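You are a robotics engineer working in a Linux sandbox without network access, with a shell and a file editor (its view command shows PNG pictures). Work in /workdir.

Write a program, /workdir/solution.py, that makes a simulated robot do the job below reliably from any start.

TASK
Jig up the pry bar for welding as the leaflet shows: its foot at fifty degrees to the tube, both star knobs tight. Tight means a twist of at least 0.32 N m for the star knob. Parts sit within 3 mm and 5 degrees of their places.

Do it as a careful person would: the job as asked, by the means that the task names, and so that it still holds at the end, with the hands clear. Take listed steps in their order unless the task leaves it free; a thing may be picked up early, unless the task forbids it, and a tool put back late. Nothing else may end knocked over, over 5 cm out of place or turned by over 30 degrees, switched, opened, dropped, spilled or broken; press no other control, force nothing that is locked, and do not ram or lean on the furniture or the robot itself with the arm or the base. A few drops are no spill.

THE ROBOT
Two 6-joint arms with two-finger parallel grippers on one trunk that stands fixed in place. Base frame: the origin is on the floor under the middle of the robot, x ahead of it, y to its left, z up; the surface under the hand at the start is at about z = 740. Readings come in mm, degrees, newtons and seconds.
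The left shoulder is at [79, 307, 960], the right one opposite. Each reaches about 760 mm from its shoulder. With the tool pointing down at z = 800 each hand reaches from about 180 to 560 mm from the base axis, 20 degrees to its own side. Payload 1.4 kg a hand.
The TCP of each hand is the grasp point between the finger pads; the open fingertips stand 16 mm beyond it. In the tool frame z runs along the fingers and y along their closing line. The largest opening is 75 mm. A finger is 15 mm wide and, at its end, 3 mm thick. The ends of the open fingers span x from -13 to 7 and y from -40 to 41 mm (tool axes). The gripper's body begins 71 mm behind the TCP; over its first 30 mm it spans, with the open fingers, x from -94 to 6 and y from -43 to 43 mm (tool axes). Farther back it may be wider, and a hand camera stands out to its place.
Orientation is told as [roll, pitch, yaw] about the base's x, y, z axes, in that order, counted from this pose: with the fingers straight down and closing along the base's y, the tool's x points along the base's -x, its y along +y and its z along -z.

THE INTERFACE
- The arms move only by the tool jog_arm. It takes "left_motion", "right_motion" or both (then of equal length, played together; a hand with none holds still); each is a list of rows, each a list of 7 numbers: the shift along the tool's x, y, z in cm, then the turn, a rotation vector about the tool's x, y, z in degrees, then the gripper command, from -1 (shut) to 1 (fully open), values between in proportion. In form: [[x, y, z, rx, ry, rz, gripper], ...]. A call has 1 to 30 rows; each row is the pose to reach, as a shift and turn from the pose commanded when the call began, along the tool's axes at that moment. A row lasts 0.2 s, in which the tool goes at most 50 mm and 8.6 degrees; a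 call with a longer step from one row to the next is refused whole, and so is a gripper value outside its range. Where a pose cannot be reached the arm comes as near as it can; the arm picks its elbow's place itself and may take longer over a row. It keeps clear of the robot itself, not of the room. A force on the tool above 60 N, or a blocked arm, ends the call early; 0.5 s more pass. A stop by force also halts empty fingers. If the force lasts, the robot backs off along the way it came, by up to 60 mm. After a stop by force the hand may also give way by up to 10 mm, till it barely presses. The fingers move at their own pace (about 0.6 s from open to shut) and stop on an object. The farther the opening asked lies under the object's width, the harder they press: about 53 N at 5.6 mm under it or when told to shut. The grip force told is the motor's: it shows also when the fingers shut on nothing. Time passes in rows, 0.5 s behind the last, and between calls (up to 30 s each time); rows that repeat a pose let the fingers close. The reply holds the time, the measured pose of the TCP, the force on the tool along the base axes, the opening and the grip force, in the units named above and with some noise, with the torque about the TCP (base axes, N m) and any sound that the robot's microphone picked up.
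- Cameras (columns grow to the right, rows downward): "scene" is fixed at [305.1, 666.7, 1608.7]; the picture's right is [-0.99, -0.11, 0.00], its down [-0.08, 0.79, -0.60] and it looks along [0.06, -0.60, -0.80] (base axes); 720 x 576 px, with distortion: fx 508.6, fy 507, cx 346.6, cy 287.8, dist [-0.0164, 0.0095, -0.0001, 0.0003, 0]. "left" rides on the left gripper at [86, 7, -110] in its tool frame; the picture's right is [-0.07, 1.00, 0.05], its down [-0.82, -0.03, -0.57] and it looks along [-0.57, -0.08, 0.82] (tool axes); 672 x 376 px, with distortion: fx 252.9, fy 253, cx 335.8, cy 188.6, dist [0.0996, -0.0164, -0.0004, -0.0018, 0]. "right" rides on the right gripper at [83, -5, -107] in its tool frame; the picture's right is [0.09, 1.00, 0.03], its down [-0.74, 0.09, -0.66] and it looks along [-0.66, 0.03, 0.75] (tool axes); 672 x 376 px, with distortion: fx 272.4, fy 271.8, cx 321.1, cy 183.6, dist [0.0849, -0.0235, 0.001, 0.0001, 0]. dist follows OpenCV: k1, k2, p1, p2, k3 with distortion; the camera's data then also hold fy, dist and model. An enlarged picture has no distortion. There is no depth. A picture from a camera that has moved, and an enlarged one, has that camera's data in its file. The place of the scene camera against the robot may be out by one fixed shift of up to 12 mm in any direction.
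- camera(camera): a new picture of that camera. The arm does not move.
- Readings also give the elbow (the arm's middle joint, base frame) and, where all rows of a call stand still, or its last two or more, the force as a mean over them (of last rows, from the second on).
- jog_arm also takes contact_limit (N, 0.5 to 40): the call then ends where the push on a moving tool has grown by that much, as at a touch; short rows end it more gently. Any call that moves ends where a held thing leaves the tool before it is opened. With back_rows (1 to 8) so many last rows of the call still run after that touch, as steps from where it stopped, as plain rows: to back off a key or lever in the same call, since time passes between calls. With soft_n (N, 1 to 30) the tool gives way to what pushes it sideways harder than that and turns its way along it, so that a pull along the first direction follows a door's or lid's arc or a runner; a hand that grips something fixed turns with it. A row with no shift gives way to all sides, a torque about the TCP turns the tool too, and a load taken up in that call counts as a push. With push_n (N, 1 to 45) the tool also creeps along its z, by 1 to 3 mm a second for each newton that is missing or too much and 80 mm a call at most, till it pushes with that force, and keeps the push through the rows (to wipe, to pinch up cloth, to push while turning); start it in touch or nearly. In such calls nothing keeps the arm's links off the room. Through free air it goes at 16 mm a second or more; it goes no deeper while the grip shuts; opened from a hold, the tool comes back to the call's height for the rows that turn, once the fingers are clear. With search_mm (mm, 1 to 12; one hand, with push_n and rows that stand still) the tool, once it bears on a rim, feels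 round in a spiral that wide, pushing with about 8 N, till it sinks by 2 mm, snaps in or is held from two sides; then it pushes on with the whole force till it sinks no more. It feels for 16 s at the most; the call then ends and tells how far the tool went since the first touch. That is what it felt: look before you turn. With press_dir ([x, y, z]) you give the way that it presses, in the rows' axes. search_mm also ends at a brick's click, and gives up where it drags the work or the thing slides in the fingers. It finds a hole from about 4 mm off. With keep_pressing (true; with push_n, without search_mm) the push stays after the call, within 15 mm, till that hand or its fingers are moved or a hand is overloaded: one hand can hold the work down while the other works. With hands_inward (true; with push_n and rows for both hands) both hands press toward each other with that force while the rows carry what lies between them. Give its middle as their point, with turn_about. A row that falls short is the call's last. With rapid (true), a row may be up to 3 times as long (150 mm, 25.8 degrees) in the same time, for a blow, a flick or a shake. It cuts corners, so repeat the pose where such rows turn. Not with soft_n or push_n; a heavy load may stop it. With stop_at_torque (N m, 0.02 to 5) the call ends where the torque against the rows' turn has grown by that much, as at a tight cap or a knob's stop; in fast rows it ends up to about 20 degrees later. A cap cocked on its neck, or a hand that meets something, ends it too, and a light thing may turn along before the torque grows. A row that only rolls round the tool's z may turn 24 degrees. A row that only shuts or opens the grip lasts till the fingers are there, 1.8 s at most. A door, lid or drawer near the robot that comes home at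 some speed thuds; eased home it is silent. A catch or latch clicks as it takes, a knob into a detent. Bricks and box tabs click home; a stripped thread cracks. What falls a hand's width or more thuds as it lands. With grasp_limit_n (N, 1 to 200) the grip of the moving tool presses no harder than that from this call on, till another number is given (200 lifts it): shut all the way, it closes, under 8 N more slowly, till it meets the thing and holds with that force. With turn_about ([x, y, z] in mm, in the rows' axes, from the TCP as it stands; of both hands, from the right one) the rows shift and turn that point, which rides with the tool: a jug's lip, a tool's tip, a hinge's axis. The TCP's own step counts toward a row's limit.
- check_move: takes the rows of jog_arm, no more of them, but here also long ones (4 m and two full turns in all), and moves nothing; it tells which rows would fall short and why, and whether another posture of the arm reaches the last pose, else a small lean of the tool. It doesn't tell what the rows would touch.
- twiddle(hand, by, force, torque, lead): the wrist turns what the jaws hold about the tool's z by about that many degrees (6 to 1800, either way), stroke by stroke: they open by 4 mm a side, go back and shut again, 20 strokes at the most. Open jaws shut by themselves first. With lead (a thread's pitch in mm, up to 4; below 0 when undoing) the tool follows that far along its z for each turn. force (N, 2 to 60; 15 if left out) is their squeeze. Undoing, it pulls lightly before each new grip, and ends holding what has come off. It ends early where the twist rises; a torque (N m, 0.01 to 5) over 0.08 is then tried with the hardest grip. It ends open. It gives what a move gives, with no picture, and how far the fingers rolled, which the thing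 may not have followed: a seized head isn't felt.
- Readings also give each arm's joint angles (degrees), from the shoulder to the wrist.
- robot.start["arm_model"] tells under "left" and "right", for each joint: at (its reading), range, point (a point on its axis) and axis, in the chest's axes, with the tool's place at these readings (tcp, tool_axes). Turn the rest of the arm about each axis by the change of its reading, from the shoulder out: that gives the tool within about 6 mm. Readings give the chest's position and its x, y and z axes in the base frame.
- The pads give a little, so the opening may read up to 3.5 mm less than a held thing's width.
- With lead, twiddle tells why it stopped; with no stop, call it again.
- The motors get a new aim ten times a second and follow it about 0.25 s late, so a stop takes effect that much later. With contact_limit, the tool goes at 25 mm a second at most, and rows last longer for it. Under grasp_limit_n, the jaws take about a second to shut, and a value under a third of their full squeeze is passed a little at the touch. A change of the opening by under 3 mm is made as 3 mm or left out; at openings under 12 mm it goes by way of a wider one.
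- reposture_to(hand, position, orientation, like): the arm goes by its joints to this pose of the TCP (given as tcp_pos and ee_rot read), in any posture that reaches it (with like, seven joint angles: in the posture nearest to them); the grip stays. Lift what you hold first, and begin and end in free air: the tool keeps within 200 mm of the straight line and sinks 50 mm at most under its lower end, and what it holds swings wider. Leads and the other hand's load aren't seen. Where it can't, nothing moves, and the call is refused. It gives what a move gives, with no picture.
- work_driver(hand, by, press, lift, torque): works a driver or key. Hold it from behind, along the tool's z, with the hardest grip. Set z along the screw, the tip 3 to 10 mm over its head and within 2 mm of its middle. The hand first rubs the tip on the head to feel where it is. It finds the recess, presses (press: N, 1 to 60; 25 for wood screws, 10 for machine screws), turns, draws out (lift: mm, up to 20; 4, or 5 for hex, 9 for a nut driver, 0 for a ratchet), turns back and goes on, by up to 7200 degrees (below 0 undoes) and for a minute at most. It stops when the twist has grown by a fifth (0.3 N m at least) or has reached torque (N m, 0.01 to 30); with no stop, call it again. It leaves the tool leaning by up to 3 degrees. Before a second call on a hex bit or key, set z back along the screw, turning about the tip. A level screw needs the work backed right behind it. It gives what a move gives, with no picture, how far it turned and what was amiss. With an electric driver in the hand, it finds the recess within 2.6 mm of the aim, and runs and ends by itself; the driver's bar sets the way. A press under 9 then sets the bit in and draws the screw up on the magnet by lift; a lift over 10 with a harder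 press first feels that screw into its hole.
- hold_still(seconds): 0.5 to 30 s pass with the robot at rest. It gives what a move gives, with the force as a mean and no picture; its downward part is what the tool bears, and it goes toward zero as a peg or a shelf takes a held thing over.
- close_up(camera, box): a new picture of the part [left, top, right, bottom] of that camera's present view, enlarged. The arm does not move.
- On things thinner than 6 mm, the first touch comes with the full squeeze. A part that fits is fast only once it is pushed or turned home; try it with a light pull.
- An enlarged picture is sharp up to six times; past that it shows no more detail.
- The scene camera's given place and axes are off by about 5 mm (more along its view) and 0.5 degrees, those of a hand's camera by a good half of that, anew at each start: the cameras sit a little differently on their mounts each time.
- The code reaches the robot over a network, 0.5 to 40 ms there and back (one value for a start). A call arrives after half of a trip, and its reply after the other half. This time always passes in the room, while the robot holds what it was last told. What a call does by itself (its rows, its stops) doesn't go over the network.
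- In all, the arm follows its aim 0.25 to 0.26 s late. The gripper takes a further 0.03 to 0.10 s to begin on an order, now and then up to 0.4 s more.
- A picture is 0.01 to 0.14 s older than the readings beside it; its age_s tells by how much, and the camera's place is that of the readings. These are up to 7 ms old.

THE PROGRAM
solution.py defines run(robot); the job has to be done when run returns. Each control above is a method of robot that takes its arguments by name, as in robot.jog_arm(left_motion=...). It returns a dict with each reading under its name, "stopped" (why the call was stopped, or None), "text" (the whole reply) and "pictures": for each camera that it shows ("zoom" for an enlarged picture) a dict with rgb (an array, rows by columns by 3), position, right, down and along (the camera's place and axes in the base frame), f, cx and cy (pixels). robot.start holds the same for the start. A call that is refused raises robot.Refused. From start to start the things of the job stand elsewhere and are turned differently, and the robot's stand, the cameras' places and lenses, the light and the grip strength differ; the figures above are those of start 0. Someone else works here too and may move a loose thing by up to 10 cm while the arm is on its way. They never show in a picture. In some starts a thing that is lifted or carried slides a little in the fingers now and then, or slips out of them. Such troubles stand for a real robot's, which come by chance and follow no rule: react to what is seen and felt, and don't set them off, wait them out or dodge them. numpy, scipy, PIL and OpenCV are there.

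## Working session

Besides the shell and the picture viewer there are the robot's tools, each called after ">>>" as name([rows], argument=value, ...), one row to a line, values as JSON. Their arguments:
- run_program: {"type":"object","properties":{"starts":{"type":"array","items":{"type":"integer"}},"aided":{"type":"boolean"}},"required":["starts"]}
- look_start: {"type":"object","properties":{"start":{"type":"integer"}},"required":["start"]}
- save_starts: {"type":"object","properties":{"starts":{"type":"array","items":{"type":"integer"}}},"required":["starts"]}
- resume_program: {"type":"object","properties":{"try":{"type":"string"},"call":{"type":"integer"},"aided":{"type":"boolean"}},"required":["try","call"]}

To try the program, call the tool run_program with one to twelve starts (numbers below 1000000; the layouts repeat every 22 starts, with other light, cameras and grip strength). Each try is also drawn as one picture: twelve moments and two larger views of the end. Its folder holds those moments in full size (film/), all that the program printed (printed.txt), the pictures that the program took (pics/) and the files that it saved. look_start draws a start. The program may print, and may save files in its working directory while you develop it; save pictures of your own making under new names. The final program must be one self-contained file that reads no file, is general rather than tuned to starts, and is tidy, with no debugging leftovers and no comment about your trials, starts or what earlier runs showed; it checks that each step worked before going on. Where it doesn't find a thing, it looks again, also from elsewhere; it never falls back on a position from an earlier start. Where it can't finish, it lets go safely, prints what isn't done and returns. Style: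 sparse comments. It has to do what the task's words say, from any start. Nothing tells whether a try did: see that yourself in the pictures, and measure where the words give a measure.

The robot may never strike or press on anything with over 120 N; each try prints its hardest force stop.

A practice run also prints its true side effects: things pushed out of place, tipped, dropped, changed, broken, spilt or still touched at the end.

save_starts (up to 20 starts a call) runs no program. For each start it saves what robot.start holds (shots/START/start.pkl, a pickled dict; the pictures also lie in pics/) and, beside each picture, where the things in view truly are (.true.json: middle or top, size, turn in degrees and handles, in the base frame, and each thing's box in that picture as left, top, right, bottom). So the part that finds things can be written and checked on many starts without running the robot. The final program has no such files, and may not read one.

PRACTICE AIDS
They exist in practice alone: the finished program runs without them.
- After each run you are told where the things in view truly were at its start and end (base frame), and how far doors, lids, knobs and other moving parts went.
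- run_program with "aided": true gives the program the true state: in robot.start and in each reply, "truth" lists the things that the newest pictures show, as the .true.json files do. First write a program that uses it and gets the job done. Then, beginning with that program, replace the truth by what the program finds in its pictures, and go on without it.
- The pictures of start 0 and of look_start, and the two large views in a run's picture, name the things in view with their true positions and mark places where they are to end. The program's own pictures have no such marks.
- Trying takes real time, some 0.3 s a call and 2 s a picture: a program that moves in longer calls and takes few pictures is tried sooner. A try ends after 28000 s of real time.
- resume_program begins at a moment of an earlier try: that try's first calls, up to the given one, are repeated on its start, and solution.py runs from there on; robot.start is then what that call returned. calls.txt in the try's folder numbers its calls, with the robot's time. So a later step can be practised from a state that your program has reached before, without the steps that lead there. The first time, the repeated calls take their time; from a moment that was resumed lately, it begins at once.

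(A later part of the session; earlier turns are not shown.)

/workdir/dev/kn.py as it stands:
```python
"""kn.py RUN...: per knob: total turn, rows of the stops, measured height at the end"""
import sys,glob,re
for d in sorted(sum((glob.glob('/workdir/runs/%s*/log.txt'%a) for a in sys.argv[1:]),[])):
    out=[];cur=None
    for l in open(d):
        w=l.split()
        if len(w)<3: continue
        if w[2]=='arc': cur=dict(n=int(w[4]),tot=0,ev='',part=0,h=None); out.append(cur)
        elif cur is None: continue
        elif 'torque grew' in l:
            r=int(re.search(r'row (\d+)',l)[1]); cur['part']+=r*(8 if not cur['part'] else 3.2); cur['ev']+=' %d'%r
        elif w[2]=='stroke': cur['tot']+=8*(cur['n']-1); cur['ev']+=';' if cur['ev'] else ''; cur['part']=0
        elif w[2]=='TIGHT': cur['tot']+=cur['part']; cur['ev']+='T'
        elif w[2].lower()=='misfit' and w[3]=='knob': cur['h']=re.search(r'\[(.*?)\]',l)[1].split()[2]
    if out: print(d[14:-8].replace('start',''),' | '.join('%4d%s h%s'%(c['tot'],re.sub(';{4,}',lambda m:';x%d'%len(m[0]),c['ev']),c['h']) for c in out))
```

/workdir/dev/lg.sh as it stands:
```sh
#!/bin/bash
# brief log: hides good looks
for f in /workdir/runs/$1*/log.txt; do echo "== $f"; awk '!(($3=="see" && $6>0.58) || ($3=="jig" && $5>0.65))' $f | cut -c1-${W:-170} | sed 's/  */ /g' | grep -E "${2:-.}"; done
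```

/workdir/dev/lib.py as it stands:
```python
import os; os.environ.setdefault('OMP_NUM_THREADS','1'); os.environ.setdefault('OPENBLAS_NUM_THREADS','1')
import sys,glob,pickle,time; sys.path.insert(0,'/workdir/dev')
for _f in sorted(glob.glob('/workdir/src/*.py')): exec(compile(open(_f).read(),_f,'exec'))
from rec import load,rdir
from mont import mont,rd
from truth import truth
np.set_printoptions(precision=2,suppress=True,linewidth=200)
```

>>> run_program(starts=[125,126,127,128,129,130,131,132], aided=true)

```text
start 125: the program ran to its end; ended at 1492 s after 1187 calls; force stops 0; side effects: none; picture: runs/049_start125/film.png
truly, at the start (base frame, mm): jig plate middle [532.0, 15.0, 777.0], turned 80.0 degrees; stop pin middle [291.0, -196.0, 775.0], turned 47.0 degrees; stop pin middle [270.0, -332.0, 775.0], turned 38.0 degrees; stop pin middle [332.0, -156.0, 757.0], turned -180.0 degrees; tube saddle middle [604.0, -434.0, 755.0], turned -126.0 degrees; clamp strap middle [507.0, -317.0, 772.0], turned -100.0 degrees; tube saddle middle [488.0, -246.0, 761.0], turned 80.0 degrees; clamp strap middle [496.0, -383.0, 772.0], turned -100.0 degrees; copper chill block middle [569.0, -260.0, 754.0], turned -141.0 degrees; angle block middle [379.0, -349.0, 759.0], turned -100.0 degrees; handle tube middle [554.0, 430.0, 766.0], turned 18.0 degrees; steel sleeve middle [555.0, 328.0, 762.0], turned -37.0 degrees; forged bar foot middle [445.0, 323.0, 768.0], turned 162.0 degrees; star knob middle [603.0, 322.0, 756.0], turned -42.0 degrees; star knob middle [648.0, 367.0, 756.0], turned 133.0 degrees; jig parts board middle [431.0, -304.0, 761.0], turned -100.0 degrees
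truly, at the end (base frame, mm): jig plate middle [532.0, 15.0, 777.0], turned 80.0 degrees; stop pin middle [594.0, 166.0, 770.0], turned -136.0 degrees; stop pin middle [639.0, 88.0, 770.0], turned 109.0 degrees; stop pin middle [549.0, -180.0, 770.0], turned -1.0 degrees; tube saddle middle [575.0, -29.0, 769.0], turned -100.0 degrees; clamp strap middle [538.0, -22.0, 780.0], turned 80.0 degrees; tube saddle middle [559.0, -121.0, 769.0], turned 80.0 degrees; clamp strap middle [521.0, -114.0, 780.0], turned 80.0 degrees; copper chill block middle [587.0, 37.0, 762.0], turned -149.0 degrees; angle block middle [544.0, 137.0, 768.0], turned 81.0 degrees; handle tube middle [577.0, -18.0, 786.0], turned 81.0 degrees; steel sleeve middle [586.0, 36.0, 794.0], turned 170.0 degrees; forged bar foot middle [590.0, 148.0, 783.0], turned 130.0 degrees; star knob middle [532.0, -22.0, 818.0], turned 36.0 degrees; star knob middle [516.0, -113.0, 818.0], turned -132.0 degrees; jig parts board middle [431.0, -304.0, 761.0], turned -100.0 degrees

start 126: the program ran to its end; ended at 982 s after 550 calls; force stops 0; side effects: none; picture: runs/049_start126/film.png
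truly, at the start (base frame, mm): jig plate middle [535.0, 84.0, 782.0], turned -103.0 degrees; stop pin middle [289.0, -321.0, 762.0], turned 178.0 degrees; stop pin middle [352.0, -125.0, 762.0], turned -11.0 degrees; stop pin middle [301.0, -254.0, 762.0], turned -162.0 degrees; tube saddle middle [317.0, -179.0, 760.0], turned -163.0 degrees; clamp strap middle [472.0, -193.0, 777.0], turned -13.0 degrees; tube saddle middle [402.0, -208.0, 766.0], turned 167.0 degrees; clamp strap middle [535.0, -208.0, 777.0], turned -13.0 degrees; copper chill block middle [420.0, -130.0, 759.0], turned 49.0 degrees; angle block middle [496.0, -319.0, 765.0], turned -13.0 degrees; handle tube middle [611.0, 494.0, 775.0], turned 160.0 degrees; steel sleeve middle [654.0, 434.0, 769.0], turned 18.0 degrees; forged bar foot middle [483.0, 399.0, 774.0], turned 60.0 degrees; star knob middle [613.0, 375.0, 763.0], turned -137.0 degrees; star knob middle [686.0, 344.0, 763.0], turned 7.0 degrees; jig parts board middle [455.0, -266.0, 766.0], turned -13.0 degrees
truly, at the end (base frame, mm): jig plate middle [535.0, 84.0, 782.0], turned -103.0 degrees; stop pin middle [289.0, -321.0, 762.0], turned 178.0 degrees; stop pin middle [352.0, -125.0, 762.0], turned -11.0 degrees; stop pin middle [301.0, -254.0, 762.0], turned -162.0 degrees; tube saddle middle [516.0, 217.0, 774.0], turned -103.0 degrees; clamp strap middle [472.0, -193.0, 777.0], turned -13.0 degrees; tube saddle middle [496.0, 129.0, 774.0], turned 77.0 degrees; clamp strap middle [535.0, -208.0, 777.0], turned -13.0 degrees; copper chill block middle [420.0, -130.0, 759.0], turned 49.0 degrees; angle block middle [496.0, -319.0, 765.0], turned -13.0 degrees; handle tube middle [611.0, 494.0, 775.0], turned 160.0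 degrees; steel sleeve middle [654.0, 434.0, 769.0], turned 18.0 degrees; forged bar foot middle [483.0, 399.0, 774.0], turned 60.0 degrees; star knob middle [613.0, 375.0, 763.0], turned -137.0 degrees; star knob middle [686.0, 344.0, 763.0], turned 7.0 degrees; jig parts board middle [455.0, -266.0, 766.0], turned -13.0 degrees

start 127: the program ran to its end; ended at 1327 s after 1040 calls; force stops 0; side effects: none; picture: runs/049_start127/film.png
truly, at the start (base frame, mm): jig plate middle [458.0, 80.0, 788.0], turned -85.0 degrees; stop pin middle [348.0, -185.0, 770.0], turned 171.0 degrees; stop pin middle [676.0, -238.0, 770.0], turned -61.0 degrees; stop pin middle [371.0, -341.0, 770.0], turned 97.0 degrees; tube saddle middle [460.0, -135.0, 762.0], turned -74.0 degrees; clamp strap middle [587.0, -251.0, 783.0], turned -79.0 degrees; tube saddle middle [548.0, -197.0, 773.0], turned 101.0 degrees; clamp strap middle [647.0, -298.0, 763.0], turned -91.0 degrees; copper chill block middle [621.0, -184.0, 767.0], turned 87.0 degrees; angle block middle [489.0, -318.0, 772.0], turned -79.0 degrees; handle tube middle [360.0, 467.0, 783.0], turned -176.0 degrees; steel sleeve middle [376.0, 363.0, 777.0], turned 109.0 degrees; forged bar foot middle [319.0, 363.0, 782.0], turned 141.0 degrees; star knob middle [428.0, 350.0, 771.0], turned 6.0 degrees; star knob middle [510.0, 392.0, 771.0], turned 167.0 degrees; bar parts board middle [380.0, 401.0, 761.0], turned -82.0 degrees
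truly, at the end (base frame, mm): jig plate middle [458.0, 80.0, 788.0], turned -85.0 degrees; stop pin middle [382.0, -8.0, 782.0], turned 42.0 degrees; stop pin middle [399.0, 244.0, 782.0], turned 11.0 degrees; stop pin middle [439.0, -66.0, 782.0], turned 69.0 degrees; tube saddle middle [403.0, 191.0, 780.0], turned -85.0 degrees; clamp strap middle [444.0, 111.0, 790.0], turned -85.0 degrees; tube saddle middle [411.0, 108.0, 780.0], turned 95.0 degrees; clamp strap middle [437.0, 195.0, 790.0], turned -85.0 degrees; copper chill block middle [416.0, 48.0, 774.0], turned 59.0 degrees; angle block middle [475.0, -29.0, 779.0], turned -85.0 degrees; handle tube middle [412.0, 98.0, 796.0], turned -85.0 degrees; steel sleeve middle [416.0, 48.0, 803.0], turned -52.0 degrees; forged bar foot middle [437.0, -49.0, 793.0], turned -35.0 degrees; star knob middle [449.0, 112.0, 824.0], turned -16.0 degrees; star knob middle [442.0, 195.0, 824.0], turned 84.0 degrees; bar parts board middle [380.0, 401.0, 761.0], turned -82.0 degrees

start 128: the program ran to its end; ended at 1482 s after 1123 calls; force stops 0; side effects: none; picture: runs/049_start128/film.png
truly, at the start (base frame, mm): jig plate middle [531.0, 33.0, 788.0], turned -123.0 degrees; stop pin middle [253.0, -137.0, 755.0], turned 166.0 degrees; stop pin middle [154.0, -508.0, 755.0], turned 169.0 degrees; stop pin middle [251.0, -202.0, 773.0], turned 82.0 degrees; tube saddle middle [327.0, -234.0, 772.0], turned -108.0 degrees; clamp strap middle [425.0, -333.0, 783.0], turned -119.0 degrees; tube saddle middle [415.0, -264.0, 772.0], turned -109.0 degrees; clamp strap middle [405.0, -393.0, 783.0], turned -124.0 degrees; copper chill block middle [493.0, -292.0, 765.0], turned -110.0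 degrees; angle block middle [290.0, -349.0, 770.0], turned -109.0 degrees; handle tube middle [724.0, 376.0, 779.0], turned 171.0 degrees; steel sleeve middle [675.0, 258.0, 774.0], turned -171.0 degrees; forged bar foot middle [536.0, 306.0, 779.0], turned 63.0 degrees; star knob middle [708.0, 314.0, 767.0], turned -4.0 degrees; star knob middle [800.0, 253.0, 767.0], turned -131.0 degrees; jig parts board middle [349.0, -312.0, 772.0], turned -109.0 degrees
truly, at the end (base frame, mm): jig plate middle [530.0, 33.0, 788.0], turned -123.0 degrees; stop pin middle [413.0, -81.0, 781.0], turned 127.0 degrees; stop pin middle [592.0, 219.0, 781.0], turned -114.0 degrees; stop pin middle [403.0, 8.0, 781.0], turned 36.0 degrees; tube saddle middle [509.0, 91.0, 780.0], turned -123.0 degrees; clamp strap middle [591.0, 148.0, 791.0], turned -123.0 degrees; tube saddle middle [559.0, 169.0, 780.0], turned -122.0 degrees; clamp strap middle [540.0, 70.0, 791.0], turned -123.0 degrees; copper chill block middle [472.0, 34.0, 773.0], turned -138.0 degrees; angle block middle [470.0, -74.0, 779.0], turned -123.0 degrees; handle tube middle [503.0, 81.0, 797.0], turned -122.0 degrees; steel sleeve middle [474.0, 34.0, 805.0], turned -156.0 degrees; forged bar foot middle [423.0, -65.0, 794.0], turned -72.0 degrees; star knob middle [596.0, 145.0, 829.0], turned -119.0 degrees; star knob middle [545.0, 67.0, 829.0], turned 70.0 degrees; jig parts board middle [349.0, -312.0, 772.0], turned -109.0 degrees

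start 129: the program ran to its end; ended at 121 s after 69 calls; force stops 0; side effects: none; picture: runs/049_start129/film.png
truly, at the start (base frame, mm): jig plate middle [429.0, 193.0, 785.0], turned -83.0 degrees; stop pin middle [312.0, -99.0, 770.0], turned -3.0 degrees; stop pin middle [416.0, -50.0, 784.0], turned -70.0 degrees; stop pin middle [293.0, -311.0, 751.0], turned -174.0 degrees; tube saddle middle [421.0, -89.0, 768.0], turned 93.0 degrees; clamp strap middle [551.0, -152.0, 780.0], turned -87.0 degrees; tube saddle middle [516.0, -84.0, 768.0], turned 87.0 degrees; clamp strap middle [587.0, -231.0, 757.0], turned -160.0 degrees; copper chill block middle [601.0, -80.0, 761.0], turned 17.0 degrees; angle block middle [429.0, -212.0, 767.0], turned -87.0 degrees; handle tube middle [345.0, 587.0, 777.0], turned -161.0 degrees; steel sleeve middle [367.0, 514.0, 771.0], turned -23.0 degrees; forged bar foot middle [282.0, 461.0, 777.0], turned -153.0 degrees; star knob middle [409.0, 460.0, 764.0], turned 49.0 degrees; star knob middle [487.0, 501.0, 764.0], turned -176.0 degrees; bar parts board middle [363.0, 518.0, 753.0], turned -84.0 degrees
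truly, at the end (base frame, mm): jig plate middle [429.0, 193.0, 785.0], turned -83.0 degrees; stop pin middle [312.0, -99.0, 770.0], turned -3.0 degrees; stop pin middle [416.0, -50.0, 784.0], turned -70.0 degrees; stop pin middle [293.0, -311.0, 751.0], turned -174.0 degrees; tube saddle middle [421.0, -89.0, 768.0], turned 93.0 degrees; clamp strap middle [551.0, -152.0, 780.0], turned -87.0 degrees; tube saddle middle [516.0, -84.0, 768.0], turned 87.0 degrees; clamp strap middle [587.0, -231.0, 757.0], turned -160.0 degrees; copper chill block middle [601.0, -80.0, 761.0], turned 17.0 degrees; angle block middle [429.0, -212.0, 767.0], turned -87.0 degrees; handle tube middle [345.0, 587.0, 777.0], turned -161.0 degrees; steel sleeve middle [367.0, 514.0, 771.0], turned -23.0 degrees; forged bar foot middle [282.0, 461.0, 777.0], turned -153.0 degrees; star knob middle [409.0, 460.0, 764.0], turned 49.0 degrees; star knob middle [487.0, 501.0, 764.0], turned -176.0 degrees; jig parts board middle [472.0, -155.0, 769.0], turned -87.0 degrees

start 130: the program ran to its end; ended at 1485 s after 1197 calls; force stops 0; side effects: none; picture: runs/049_start130/film.png
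truly, at the start (base frame, mm): jig plate middle [519.0, 258.0, 775.0], turned 180.0 degrees; stop pin middle [413.0, -87.0, 761.0], turned 141.0 degrees; stop pin middle [405.0, -8.0, 756.0], turned 175.0 degrees; stop pin middle [386.0, -161.0, 756.0], turned 82.0 degrees; tube saddle middle [486.0, -58.0, 760.0], turned -151.0 degrees; clamp strap middle [654.0, -46.0, 758.0], turned -94.0 degrees; tube saddle middle [567.0, -20.0, 760.0], turned 115.0 degrees; clamp strap middle [649.0, -124.0, 770.0], turned -65.0 degrees; copper chill block middle [639.0, 14.0, 753.0], turned 72.0 degrees; angle block middle [538.0, -161.0, 759.0], turned -65.0 degrees; handle tube middle [502.0, 600.0, 768.0], turned 4.0 degrees; steel sleeve middle [520.0, 542.0, 763.0], turned 6.0 degrees; forged bar foot middle [455.0, 447.0, 768.0], turned 16.0 degrees; star knob middle [585.0, 484.0, 756.0], turned -49.0 degrees; star knob middle [635.0, 545.0, 756.0], turned 176.0 degrees; bar parts board middle [515.0, 557.0, 746.0], turned -87.0 degrees
truly, at the end (base frame, mm): jig plate middle [519.0, 258.0, 775.0], turned 180.0 degrees; stop pin middle [366.0, 293.0, 769.0], turned 122.0 degrees; stop pin middle [433.0, 347.0, 769.0], turned 43.0 degrees; stop pin middle [701.0, 305.0, 769.0], turned 55.0 degrees; tube saddle middle [554.0, 306.0, 767.0], turned 179.0 degrees; clamp strap middle [555.0, 270.0, 778.0], turned 179.0 degrees; tube saddle middle [643.0, 305.0, 767.0], turned 179.0 degrees; clamp strap middle [643.0, 269.0, 778.0], turned -179.0 degrees; copper chill block middle [490.0, 306.0, 761.0], turned 136.0 degrees; angle block middle [401.0, 250.0, 766.0], turned -179.0 degrees; handle tube middle [544.0, 306.0, 784.0], turned 179.0 degrees; steel sleeve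 middle [491.0, 307.0, 791.0], turned -125.0 degrees; forged bar foot middle [384.0, 292.0, 781.0], turned -129.0 degrees; star knob middle [554.0, 264.0, 815.0], turned -52.0 degrees; star knob middle [643.0, 264.0, 814.0], turned 135.0 degrees; bar parts board middle [515.0, 557.0, 746.0], turned -87.0 degrees

start 131: the program ran to its end; ended at 1231 s after 988 calls; force stops 0; side effects: none; picture: runs/049_start131/film.png
truly, at the start (base frame, mm): jig plate middle [393.0, 225.0, 773.0], turned -82.0 degrees; stop pin middle [466.0, 18.0, 742.0], turned 9.0 degrees; stop pin middle [281.0, -177.0, 754.0], turned 151.0 degrees; stop pin middle [403.0, -4.0, 754.0], turned 11.0 degrees; tube saddle middle [405.0, -57.0, 758.0], turned 102.0 degrees; clamp strap middle [531.0, -94.0, 768.0], turned -78.0 degrees; tube saddle middle [490.0, -39.0, 758.0], turned 102.0 degrees; clamp strap middle [558.0, -186.0, 747.0], turned -32.0 degrees; copper chill block middle [565.0, -23.0, 752.0], turned 58.0 degrees; angle block middle [431.0, -166.0, 757.0], turned -78.0 degrees; handle tube middle [357.0, 638.0, 766.0], turned -1.0 degrees; steel sleeve middle [312.0, 557.0, 761.0], turned -147.0 degrees; forged bar foot middle [240.0, 506.0, 766.0], turned 155.0 degrees; star knob middle [398.0, 510.0, 755.0], turned -126.0 degrees; star knob middle [441.0, 579.0, 755.0], turned -86.0 degrees; bar parts board middle [357.0, 582.0, 745.0], turned -91.0 degrees
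truly, at the end (base frame, mm): jig plate middle [393.0, 225.0, 773.0], turned -82.0 degrees; stop pin middle [323.0, 393.0, 767.0], turned 92.0 degrees; stop pin middle [381.0, 74.0, 767.0], turned -134.0 degrees; stop pin middle [319.0, 130.0, 767.0], turned 33.0 degrees; tube saddle middle [331.0, 338.0, 765.0], turned 98.0 degrees; clamp strap middle [378.0, 257.0, 776.0], turned -82.0 degrees; tube saddle middle [343.0, 252.0, 765.0], turned 98.0 degrees; clamp strap middle [365.0, 343.0, 776.0], turned -82.0 degrees; copper chill block middle [351.0, 191.0, 759.0], turned 125.0 degrees; angle block middle [417.0, 113.0, 764.0], turned -83.0 degrees; handle tube middle [344.0, 242.0, 782.0], turned -82.0 degrees; steel sleeve middle [351.0, 192.0, 788.0], turned 125.0 degrees; forged bar foot middle [378.0, 91.0, 779.0], turned -32.0 degrees; star knob middle [370.0, 343.0, 811.0], turned -81.0 degrees; star knob middle [382.0, 258.0, 811.0], turned -90.0 degrees; bar parts board middle [358.0, 583.0, 745.0], turned -90.0 degrees

start 132: the program ran to its end; ended at 1312 s after 1039 calls; force stops 0; side effects: none; picture: runs/049_start132/film.png
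truly, at the start (base frame, mm): jig plate middle [490.0, 9.0, 779.0], turned 76.0 degrees; stop pin middle [278.0, -227.0, 766.0], turned 38.0 degrees; stop pin middle [255.0, -164.0, 761.0], turned 89.0 degrees; stop pin middle [352.0, -348.0, 766.0], turned -168.0 degrees; tube saddle middle [216.0, -205.0, 759.0], turned -108.0 degrees; clamp strap middle [459.0, -308.0, 775.0], turned -95.0 degrees; tube saddle middle [436.0, -245.0, 764.0], turned 85.0 degrees; clamp strap middle [454.0, -368.0, 775.0], turned -95.0 degrees; copper chill block middle [511.0, -251.0, 758.0], turned -118.0 degrees; angle block middle [189.0, -392.0, 759.0], turned -65.0 degrees; handle tube middle [562.0, 425.0, 775.0], turned 173.0 degrees; steel sleeve middle [521.0, 291.0, 769.0], turned -20.0 degrees; forged bar foot middle [484.0, 381.0, 773.0], turned 160.0 degrees; star knob middle [568.0, 313.0, 763.0], turned 143.0 degrees; star knob middle [658.0, 273.0, 763.0], turned -41.0 degrees; jig parts board middle [389.0, -302.0, 765.0], turned -95.0 degrees
truly, at the end (base frame, mm): jig plate middle [490.0, 9.0, 779.0], turned 76.0 degrees; stop pin middle [591.0, 68.0, 773.0], turned 88.0 degrees; stop pin middle [556.0, 142.0, 773.0], turned 177.0 degrees; stop pin middle [492.0, -168.0, 773.0], turned -25.0 degrees; tube saddle middle [526.0, -34.0, 772.0], turned -105.0 degrees; clamp strap middle [493.0, -26.0, 782.0], turned 76.0 degrees; tube saddle middle [505.0, -115.0, 772.0], turned 76.0 degrees; clamp strap middle [472.0, -108.0, 782.0], turned 76.0 degrees; angle block middle [509.0, 119.0, 771.0], turned 77.0 degrees; handle tube middle [528.0, -24.0, 788.0], turned 76.0 degrees; steel sleeve middle [540.0, 24.0, 794.0], turned -36.0 degrees; forged bar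 foot middle [553.0, 125.0, 785.0], turned 129.0 degrees; star knob middle [488.0, -24.0, 816.0], turned 82.0 degrees; star knob middle [467.0, -106.0, 816.0], turned 33.0 degrees; jig parts board middle [389.0, -302.0, 765.0], turned -95.0 degrees
```

```bash
cd /workdir; W=150 dev/lg.sh 049 '[A-Z]{3}|>|File|Error' | grep -v "TIGHT\|torque grew\|BLOCKED\|NOJIG\|STOCK.*\[\]\|LOOKED.*\[\]\|MOVED 0"; python dev/kn.py 049; cd dev; python score.py 049
```

```text
== /workdir/runs/049_start125/log.txt
 577 634 TROUBLE the sleeve is not where it was
 637 710 MISFIT sleeve 2.4 mm 1.2 deg [-0.6 0.5 -2.4] E[ 0.9 -0. -2. ] t1/0
 963 1019 TROUBLE something keeps the fingers from the knob
1187 1492 END cpu 142 mem 285 14 2
== /workdir/runs/049_start126/log.txt
 113 230 LOOKED [ 407. -135. 764.] 40 missing ['chill']
 113 230 STOCK boards 2 missing ['chill']
 256 427 LOOKED [ 406. -135. 764.] 40 missing ['chill']
 256 427 STOCK boards 2 missing ['chill']
 256 427 TROUBLE no chill is to be seen
 314 538 LOOKED [ 406. -136. 763.] 40 missing ['chill']
 314 538 STOCK boards 2 missing ['chill']
 314 538 TROUBLE no chill is to be seen
 372 641 LOOKED [ 406. -136. 764.] 40 missing ['chill']
 372 641 STOCK boards 2 missing ['chill']
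 372 641 TROUBLE no chill is to be seen
 431 754 LOOKED [ 406. -136. 764.] 40 missing ['chill']
 431 754 STOCK boards 2 missing ['chill']
 431 754 TROUBLE no chill is to be seen
 491 872 LOOKED [ 406. -136. 764.] 40 missing ['chill']
 491 872 STOCK boards 2 missing ['chill']
 491 872 TROUBLE no chill is to be seen
 550 982 LOOKED [ 406. -136. 765.] 40 missing ['chill']
 550 982 STOCK boards 2 missing ['chill']
 550 982 TROUBLE no chill is to be seen
 550 982 CRASH DEV LIMIT
 550 982 END cpu 231 mem 417 2 0
== /workdir/runs/049_start127/log.txt
 786 816 TROUBLE the knob is not where it was
1040 1327 END cpu 141 mem 334 14 2
== /workdir/runs/049_start128/log.txt
 841 923 TROUBLE no knob can be brought to its place
 842 923 DRAG left knob [808. 277. 765.]
 872 978 TROUBLE no knob can be brought to its place
1123 1481 END cpu 148 mem 303 14 2
== /workdir/runs/049_start129/log.txt
 54 112 > l left hand out of reach, approached as far as the arm can: row 16 (row 16: the arm would meet the robot's body;
 56 114 > l left hand out of reach, approached as far as the arm can: row 2 (row 2: the arm would meet the robot's body; s
 58 115 > l left hand out of reach, approached as far as the arm can: row 1 (row 1: the arm would meet the robot's body; s
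 60 117 > l left hand out of reach, approached as far as the arm can: row 2 (row 2: the arm would meet the robot's body; s
 62 118 > l left hand out of reach, approached as far as the arm can: row 2 (row 2: the arm would meet the robot's body; s
 64 119 > l left hand out of reach, approached as far as the arm can: row 1 (row 1: the arm would meet the robot's body; s
 66 120 > l left hand out of reach, approached as far as the arm can: row 1 (row 1: the arm would meet the robot's body; s
 68 121 > l left hand out of reach, approached as far as the arm can: row 1 (row 1: the arm would meet the robot's body; s
 69 121 TROUBLE the left arm finds no free path
 69 121 CRASH Traceback (most recent call last):
 File "/workdir/src/e_room.py", line 153, in clear_view
 File "/workdir/src/e_room.py", line 160, in park
 File "/workdir/src/e_room.py", line 135, in travel
<run_path>.Trouble: the left arm finds no free path
 69 121 END cpu 13 mem 166 0 0
== /workdir/runs/049_start130/log.txt
 109 210 > l stopped in row 4 (left hand): the held thing left the tool; the commanded pose is now the measured one
 110 211 TROUBLE the saddle is not where it was
 487 574 TROUBLE something keeps the fingers from the tube
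 689 738 MISFIT pin 4.3 mm 0.0 deg [-4.3 0.5 -0. ] E[-2. 0.8 -0.4] t0/7
 701 756 MISFIT pin 3.9 mm 4.0 deg [-3.6 -0.6 1.2] E[-0.8 -0.4 0.9] t4/7
 701 756 MISFIT tube 2.9 mm 1.1 deg [-2.7 -0.9 -0. ] E[0.4 0.6 1.1] t0/0
 713 773 MISFIT tube 3.1 mm 1.4 deg [-2.9 -0.8 -0.2] E[0.2 0.7 0.9] t1/0
 771 827 TROUBLE something keeps the fingers from the strap
1197 1485 END cpu 153 mem 287 14 2
== /workdir/runs/049_start131/log.txt
 149 235 > l stopped in row 14 (left hand): the held thing left the tool; the commanded pose is now the measured one
 150 236 TROUBLE the saddle is not where it was
 184 289 TROUBLE something keeps the fingers from the saddle
 988 1230 END cpu 137 mem 279 14 2
== /workdir/runs/049_start132/log.txt
 148 238 TROUBLE the chill has turned in the fingers
 491 554 MISFIT tube 1.0 mm 4.1 deg [-0.9 -0.3 -0.3] E[-0.3 -0.5 -0. ] t4/0
 545 606 MISFIT sleeve 4.7 mm 1.6 deg [-1.7 0. 4.6] E[-1. -0.4 5.5] t178/0
 618 669 MISFIT foot 2.7 mm 4.1 deg [ 0.6 -2.6 0.6] E[ 1.6 -1.8 0.9] t2/0
 837 896 MISFIT tube 3.5 mm 0.1 deg [ 3.3 -1. -0. ] E[ 3.9 -1.2 0.3] t0/0
1039 1312 END cpu 143 mem 335 14 2
049_125 2548 3 12T 2 8T h-0.2 | 2625 15 8T 3 4T h0.1
049_127 2772 16 15T 2 7T h-0.1 | 2769 17 13T 3 4T h-0.
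049_128 2731 3 13T 2 3T h-0.5 | 2740 4 9T 2 9T h-0.1
049_130 2595 14; 2 11T 2 7T h0. | 2696 13 12T 2 4T h0.1
049_131 2257 7 14T 2 8T h-0.6 | 2222 7 10T 2 5T h0.1
049_132 2174 22; 2 15T 2 5T h0.4 | 2142 23; 3 8T 2 4T h0.3
49_125 14 max 1.2 tilt 0 tu -0.1,-0.0,-0.4/1 sl -1.0,0.4,0.4/0 fo 1.1,0.6,-0.2/0 st 1.0/0 0.5/0 kz 0.2 0.2
49_127 14 max 1.1 tilt 0 tu -0.1,0.5,-0.1/0 sl 0.2,0.2,0.5/0 fo -0.1,-0.4,-0.2/0 st 0.8/0 1.1/0 kz -0.2 -0.2
49_128 14 max 2.5 tilt 0 tu -0.3,0.8,-0.4/1 sl -0.8,2.3,0.4/0 fo -0.6,-0.4,-0.2/1 st 0.5/0 0.5/0 kz 0.1 0.1
49_130 14 max 1.6 tilt 0 tu -0.9,-0.2,-0.3/-1 sl -1.3,-0.9,-0.2/0 fo 0.8,0.2,-0.2/1 st 1.4/-1 0.5/1 kz 0.6 -0.4
49_131 14 max 1.6 tilt 0 tu -0.3,0.1,0.3/0 sl -1.5,0.2,-0.5/0 fo -0.1,-0.5,0.2/0 st 0.5/0 0.8/0 kz 0.1 0.1
49_132 14 max 1.5 tilt 0 tu -0.5,0.2,0.3/0 sl -1.4,0.3,-0.3/0 fo -0.5,-0.7,0.2/3 st 1.1/0 1.1/0 kz -0.2 -0.2
```

```bash
cd /workdir; cat src/e_room.py
```

```text
# -------------------------------------------------------------------- room

BENCH_GUESS, SIZE_SPREAD = 740.0, 0.015
AREA = np.array([(130.0, -580), (880, 800)])
WORK_RADIUS = 655.0
JOINT_REACH = np.array([6, 6, 5, 3, 3, 2])
FINGER_SKIN = np.vstack([Body.of(FINGER[0]).skin(3.5), Body.of(*FINGER[1:]).skin(7)])
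PALM_SKIN = PALM.skin(11)
LINK_SKINS = [link.skin(28) for link in LINKS]


def finger_points(width):
    finger = FINGER_SKIN + Y * width / 2
    return np.concatenate([finger, finger * (1, -1, 1)], -2)


class Room:
    """The two arms, the cameras, and all that is known to stand on the bench."""

    def __init__(self, robot):
        self.robot, self.rng = robot, np.random.default_rng(0)
        self.arms = [Arm(robot, "left"), Arm(robot, "right")]
        self.arms[0].partner, self.arms[1].partner = self.arms[::-1]
        picture = robot.start["pictures"]["scene"]
        self.scene = View(picture, camera_pose(picture), None)
        self.bench = BENCH_GUESS
        self.plate, self.leaflet, self.fixtures, self.parts, self.seated = None, None, [], [], []
        self.berths, self.shapes = {}, {}

    def things(self, *left_out):
        """Everything that is known to stand on the bench."""
        left_out += tuple(arm.load for arm in self.arms)
        return [thing for thing in self.fixtures + self.parts if thing not in left_out]

    def standing(self, *left_out):
        return Body(solid for thing in self.things(*left_out) for solid in thing.body.solids)

    @property
    def trunk(self):
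        """The robot's trunk, placed by where the arms' feet have been found."""
        left, right = (arm.base + arm.error[6:9] for arm in self.arms)
        given = np.mean([arm.base for arm in self.arms], 0)
        return TRUNK.moved(pose((left + right) / 2, rot(align(Y, left - right))) @ pose(-given))

    def top_at(self, spot):
        """The height of the bench, board or plate under a spot."""
        heights = self.bench + np.arange(0.5, 32)
        solid = sum((thing.body for thing in self.fixtures), Body()).distance(at_height(spot[:2]) + heights[:, None] * Z) < 0
        return self.bench + solid.sum()

    def nearest_arm(self, spot):
        return min(self.arms, key=lambda arm: norm(arm.base - spot))

    def in_the_way_of(self, arm):
        return self.standing() + arm.partner.body() + arm.partner.cargo() + self.trunk

    def elbow_room(self, points):
        """How far points lie inside the space that is free of walls: round the robot, and round the jig."""
        xy, side = points[..., :2], self.scene.eye[1]
        own = np.min([xy[..., 1] - min(-440, side), max(440, side) - xy[..., 1], 480 - xy[..., 0]], 0)
        return np.maximum(own, WORK_RADIUS - norm(xy - self.plate.T[:2, 3])) if self.plate else own

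    def clearance(self, arm, q, obstacles, floor=None, hand=True):
        """How far the arm and its load stay from everything, itself included, in each of these postures."""
        frames = arm.frames(np.reshape(q, (-1, 6)))
        outline = arm.outline - arm.jaw_travel * (OPEN - (arm.width if hand else 40))
        outline = np.vstack([outline, apply(arm.grip, arm.load.shape.skin)]) if arm.load and hand else outline
        outer = apply(frames[-1], outline)
        points = np.concatenate([outer] * hand + [apply(frames[i], LINK_SKINS[i]) for i in (2, 3)], 1)
        gaps = [obstacles.distance(points).min(1), self.elbow_room(points).min(1) + 25,
                points[..., 2].min(1) - (self.bench if floor is None else floor)]
        gaps += [2 * TRUNK.distance(apply(forward(arm.base, np.reshape(q, (-1, 6))), outline)).min(1) - 8]
        far_out = outer[:, norm(outline + TOOL) > 80]
        gaps += [LINKS[i].distance(apply(inv(frames[i]), far_out)).min(1) + 15 for i in range(3)]
        wrist_reach = (inv(frames[0]) @ frames[4])[:, 0, 3]
        return np.min(gaps + [wrist_reach - 50], 0)

    def path(self, arm, goal, margin, barred):
        """Corners of a joint path to a posture that keeps the margin, or as much of it as its ends allow."""
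        obstacles, start = self.in_the_way_of(arm), arm.q
        ends = arm.tool_at(np.array([start, goal]))
        snug = np.minimum(self.clearance(arm, [start, goal], obstacles), margin)

        def free(a, b):
            if a is start and any(unit((b - a) * JOINT_REACH) @ unit(way * JOINT_REACH) > 0.9 for way in barred):
                return False
            q = np.linspace(a, b, 4 + int(np.abs(b - a) @ JOINT_REACH / 20))
            for some in (q[::-6], q):
                distance, angle = gap(ends[:, None], arm.tool_at(some)[None])
                need = np.minimum(snug[:, None] - 3 + (distance + angle) * margin / 250, margin).min(0)
                if (self.clearance(arm, some, obstacles) < need).any():
                    return False
            return True

        def exits(length):
            for branches, T in zip(trees, ends):
                for way in (Z, -T[:3, 2]):
                    q, spare = arm.joints(shifted(T, length * way))
                    q = q if spare > 0 else np.clip(branches[0][0] - (0, length / 7, 0, 0, 0, 0), LOW, HIGH)
                    yield q

        def detours():
            for length in (40, 90, 160):
                yield from exits(length)
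            for attempt in range(120):
                via = start + self.rng.uniform(0, 1, 6) * (goal - start) + self.rng.normal(0, 8 + attempt / 4, 6)
                yield np.clip(via + (0, -20, 5, 0, 0, 0), LOW + (4, 4, 27, 4, 4, 4), HIGH - 4)

        trees = [[[start]], [[goal]]]
        if free(start, goal):
            return [goal]
        for via in detours():
            links = [next((branch + [via] for branch in branches[:7] + branches[7:][-3:] if free(branch[-1], via)), None)
                     for branches in trees]
            if all(links):
                return links[0][1:] + links[1][-2::-1]
            for branches, link in zip(trees, links):
                branches += [link] * bool(link)
        return None

    def travel(self, arm, goal):
        """Takes the arm to a posture along a path that touches nothing, and along another where the robot bars it."""
        goal, barred = np.clip(goal, LOW + 1, HIGH - 1), []
        while len(barred) < 8 and (corners := self.path(arm, goal, 25, barred) or self.path(arm, goal, 12, barred)):
            arm.fix, corners = np.eye(4), corners - arm.droop(np.array(corners))
            rows = np.vstack([arm.aim, arm.rows(corners, *((30, 6) if arm.load else ()))])
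            stopped = arm.send(rows[1:])
            if not stopped:
                return
            if stopped != "out of reach":
                raise Trouble(f"the {arm.side} arm was stopped: {stopped}")
            barred.append(np.diff(rows, axis=0)[norm(rows[:-1] - arm.q).argmin()])
        raise Trouble(f"the {arm.side} arm finds no free path")

    def choose_berth(self, arm, spots):
        """A posture clear of the work that hides few of these spots from the scene camera."""
        q = self.rng.uniform((0, -70, 70, 0, 0, -60), (135, 45, 160, 82, 0, 60), (500, 6)) * (arm.sign, 1, 1, 1, 1, 1)
        q = np.vstack([self.berths.get(arm, q[0]), q])
        hand = apply(arm.tool_at(q), arm.outline)
        compact = (norm((hand - arm.base)[..., :2]).max(1) < 400) & (hand[..., 0].max(1) < 330)
        aside = ((hand[..., 1] * arm.sign).min(1) > 400) & bool(self.plate)
        q = q[compact | aside]
        gaps = self.clearance(arm, q, self.standing() + self.trunk, self.bench + 130)
        q = q[gaps >= min(35, np.sort(gaps)[-6])][:70]
        hidden = [arm.body(posture).hides(spots, self.scene.eye, -15).mean() for posture in q]
        return q[np.argmin(hidden + np.minimum(norm(q - arm.q), 50) / 2000 + np.abs(q[:, 0] - 60 * arm.sign) / 3000)]

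    def clear_view(self, spots):
        for arm in self.arms:
            self.berths[arm] = self.choose_berth(arm, spots)
            self.park(arm)

    def parked(self, arm):
        return arm.body(self.berths[arm])

    def park(self, arm):
        if np.abs(arm.q - self.berths[arm]).max() > 3:
            self.travel(arm, self.berths[arm])

    def picture(self, arm, frame):
        """A close-up by an arm's camera, or by the scene camera if no arm is given."""
        reply = self.robot.close_up(camera=arm.side if arm else "scene", box=[float(v) for v in np.ravel(frame)])
        if arm:
            arm.read_picture(reply["pictures"]["zoom"])
        robot_body = sum((a.body(fittings=a is not arm) for a in self.arms), self.trunk)
        return View(reply["pictures"]["zoom"], self.camera(arm).T, robot_body, arm)

    def camera(self, arm):
        if arm is None:
            return self.scene
        arm.lens.T = arm.tool @ arm.mount()
        return arm.lens

    def picture_of(self, arm, points, border=8.0):
        """A close-up of these points with a border in mm, or None if the camera does not face them."""
        lens = self.camera(arm)
        pixels = lens.project(points)
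        border = border * lens.f / norm(points - lens.eye).min() + 3
        low, high = np.clip([pixels.min(0) - border, pixels.max(0) + border], 0, lens.size)
        if (high - low).min() < border:
            return None
        half = lens.size / 2 * max(((high - low) / lens.size).max(), 1 / 7)
        middle = np.clip((low + high) / 2, half, lens.size - half)
        return self.picture(arm, [middle - half, middle + half])

    def viewpoints(self, arm, target, distance, slant, count=1500, above=17.0):
        """Postures in which the hand's camera sees the target over its fingers."""
        angles = self.rng.uniform((-180, 180 - slant[1], -180), (180, 180 - slant[0], 180), (count, 3))
        R = Rotation.from_euler("ZYZ", angles, degrees=True).as_matrix()
        cameras = pose(target - R[..., 2] * self.rng.uniform(*distance, (count, 1)), R @ rot(-above * X))
        q, margin = arm.joints(cameras @ inv(arm.mount()))
        return q[margin > 5]

    def go_to_first(self, arm, postures, floor):
        """Goes to the first of these postures that is free and can be reached."""
        obstacles = self.in_the_way_of(arm)
        free = (q for q in postures[:150] if self.clearance(arm, q, obstacles, floor)[0] > 30)
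        for q in itertools.islice(free, 3):
            try:
                self.travel(arm, q)
                return True
            except Trouble:
                continue
        return False

    def outlook(self, arm, cameras, spots):
        """What the hand's camera, from each of these poses, would tell about each spot, as a 3 x 3 matrix."""
        local, rays = apply(inv(cameras), spots), spots - cameras[:, None, :3, 3]
        free = lookup(arm.window, (local[..., :2] / np.maximum(local[..., 2:], 1) + (1.05, 0.55)) * 20)
        way = unit(rays)
        weight = free * np.minimum(250 / norm(rays), 1.2) ** 2 * np.interp(-way[..., 2], (0.5, 0.75, 0.97, 1), (0, 1, 1, 0.5))
        return weight[..., None, None] * (np.eye(3) - way[..., None] * way[..., None, :])

    def tour(self, arm, spots, count, distance, floor, knowledge):
        """Takes the hand's camera to places that show the spots from many sides, and halts at each."""
        aims = spots[self.rng.integers(len(spots), size=8000)]
        q = self.viewpoints(arm, aims, distance, (5, 50), len(aims))
        q = q[np.abs(q[:, 4]) < 50][:400]
        q = q[self.clearance(arm, q, self.in_the_way_of(arm), floor) > 30] if len(q) else q
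        outlooks, chosen = self.outlook(arm, arm.tool_at(q) @ arm.mount(), spots) if len(q) else [], []
        for _ in range(min(count, len(q))):
            best = np.log(np.linalg.det(knowledge + outlooks)).sum(1).argmax()
            knowledge += outlooks[best]
            outlooks[best] = 0
            chosen.append(q[best])
        while chosen:
            chosen.sort(key=lambda posture: -norm((posture - arm.q) * (2, 1, 1, 1, 1, 1)))
            if self.go_to_first(arm, [chosen.pop()], floor):
                yield

    def likely_spots(self, count):
        side = self.rng.normal((0, 380, 0), (150, 130, 0), (count, 3)) * self.rng.choice([-1, 1], (count, 1))
        spots = at_height(self.plate.T[:2, 3], self.bench + 20) + side @ self.leaflet.T[:3, :3].T
        return spots[((spots[:, :2] > AREA[0]) & (spots[:, :2] < AREA[1])).all(1)]

    def scene_pictures(self, area):
        xs, ys = (np.linspace(low, high, int((high - low) / 380) + 2) for low, high in area.T)
        return [self.picture_of(None, box(x, y, [self.bench + 20]), 0) for x in zip(xs, xs[1:]) for y in zip(ys, ys[1:])]

    def survey(self, area, spots, count, distance):
        """Pictures of an area of the bench by the scene camera, and of some spots in it by each hand's camera."""
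        self.clear_view(spots)
        views, knowledge = self.scene_pictures(area), np.tile(0.3 * np.eye(3), (len(spots), 1, 1))
        for arm in self.arms:
            for _ in self.tour(arm, spots, count, distance, self.bench + 85, knowledge):
                views.append(self.picture_of(arm, spots, 50))
            self.park(arm)
        return [view for view in views if view]

    def survey_patch(self, centre, radius, count):
        area = centre[:2] + np.array([[-radius - 50], [radius + 50]])
        spots = at_height(circle(radius * self.rng.uniform(0.1, 1, 60), 60, centre[:2]), self.bench + 25)
        return self.survey(area, spots, count, (160 + radius / 3, 340)), area

    def spot_plate(self):
        """A fit of the plate, at its drawn size, to the scene camera's picture."""
        height = BENCH_GUESS + PLATE_TOP
        for xs, ys in (((270, 720), (-220, 470)), ((180, 760), (-450, 200)), ((180, 760), (0, 700))) * 2:
            self.clear_view(self.rng.uniform((xs[0], ys[0], height), (xs[1], ys[1], height), (200, 3)))
            view = self.picture_of(None, box(xs, ys, [height]))
            guesses = plate_guesses(view, height) if view else []
            if len(guesses):
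                fit = self.refit_plate(seek_plate(view, guesses, 1.0, self.rng))
                if fit.found[0] > 250 and fit.support > 0.5:
                    return fit
        raise Trouble("the jig plate is not to be seen")

    def refit_plate(self, rough):
        view = self.picture_of(None, apply(rough.T, MARK_POINTS))
        return Fit([Plate(rough.T, 1.0)], [view], spread=(20, 5), reaches=(6, 3, 1.5)) if view else rough

    def level_on(self, fit):
        """Levels the room's frame on the plate; its size follows from the guessed height until the arms know better."""
        eye = self.scene.eye
        scale = (eye[2] - BENCH_GUESS - PLATE_TOP) / (eye[2] - fit.T[2, 3])
        seen = pose(eye + (fit.T[:3, 3] - eye) * scale, fit.T[:3, :3])
        level = pose(seen[:3, 3]) @ spin(heading(seen[:3, 0]))
        self.scene.T, fit.T = level @ inv(seen) @ self.scene.T, level @ inv(seen) @ fit.T
        self.plate = Plate(level, scale)
        whole = self.picture(None, [(0, 0), self.scene.size])
        self.leaflet = seek_leaflet(whole, at_height(level[:2, 3], self.bench), self.rng)
        self.fixtures = [self.plate, self.leaflet]

    def find_plate(self):
        fit = self.spot_plate()
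        self.level_on(fit)
        self.clear_view(np.vstack([apply(self.plate.T, MARK_POINTS[::2]), self.likely_spots(150)]))
        self.level_on(max(fit, self.refit_plate(fit), key=lambda each: each.found[0]))

    def sight_plate(self, arm, lost=False):
        """Looks at the plate through the hand's camera and improves the arm's model by it."""
        plate = self.plate
        view = self.picture_of(arm, apply(plate.T, MARK_POINTS * plate.scale), 40 if lost else 5)
        if view is None:
            return None
        if lost:
            turns, shifts = self.rng.normal(0, 3.2, (6000, 3)), self.rng.normal(0, 8, (6000, 3))
            share = self.rng.uniform(0, 1.5, (6000, 1))
            guesses = shifted(turned(plate.T, turns * share, arm.tool[:3, 3]), shifts * share)
            fit = seek_plate(view, guesses, plate.scale, self.rng)
            fit.motion = fit.T @ inv(plate.T)
        else:
            fit = Fit([plate], [view], self.standing(plate), (3, 1), (3, 1.5, 1))
        if fit.found[0] < (300 if lost else 80) or fit.support < 0.45:
            return None
        arm.note(view, fit)
        return fit

    def learn_arms(self):
        """Looks at the plate from several sides to learn each arm's errors and the plate's size."""
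        origin, factors = self.plate.T[:3, 3], []
        for arm in self.arms:
            tried, fingers = [], []
            while len(arm.sightings) < 8 and len(tried) < 16:
                q = self.viewpoints(arm, origin, (230, 400), (5, 50), 4000, 12)
                q = q[np.abs(q[:, 4]) < 55]
                novelty = norm((q[:, None] - tried) * (2, 1, 1, 1, 1.5, 0.6)).min(1) if tried else -norm(q[:, 4:])
                order = np.argsort(-novelty)
                reached = self.go_to_first(arm, q[order], self.bench + 75)
                tried.append(arm.q if reached else q[order[0]])
                if reached and self.sight_plate(arm, lost=True):
                    if len(fingers) < 3:
                        fingers.append(self.picture_of(arm, apply(arm.tool, box((-30, 6), (-48, 48), (-12, 16))), 4))
                        arm.note_fingers(fingers)
                    arm.calibrate(origin, SIZE_SPREAD)
            if len(arm.sightings) < 4:
                raise Trouble(f"the {arm.side} hand's camera does not find the plate")
            factors.append(arm.calibrate(origin, SIZE_SPREAD))
            self.park(arm)
        return factors

    def rescale(self, factor):
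        origin = self.plate.T[:3, 3]

        def grown(T):
            return pose(origin + (T[:3, 3] - origin) * factor, T[:3, :3])

        self.scene.T = grown(self.scene.T)
        self.plate = self.fixtures[0] = Plate(self.plate.T, self.plate.scale * factor)
        self.bench = origin[2] - PLATE_TOP * self.plate.scale
        self.shapes = part_shapes(self.plate.scale)
        for arm in self.arms:
            arm.sightings = [(q, inv(grown(inv(seen))), *rest) for q, seen, *rest in arm.sightings]
            arm.calibrate(origin)

    def recalibrate(self, views, landmarks):
        """Improves the arms' models by what these pictures show of known things."""
        for arm in self.arms:
            own = [view for view in views if view.arm is arm]
            for view, thing in itertools.product(own, landmarks):
                fit = Fit([thing], [view], self.standing(thing), (8, 1.5), (12, 6, 3, 1.5))
                if fit.found[0] > 400 and fit.support > 0.5:
                    arm.note(view, fit)
            arm.calibrate(self.plate.T[:3, 3])
            for view in own:
                view.T = arm.tool_at(view.q) @ arm.mount()
```

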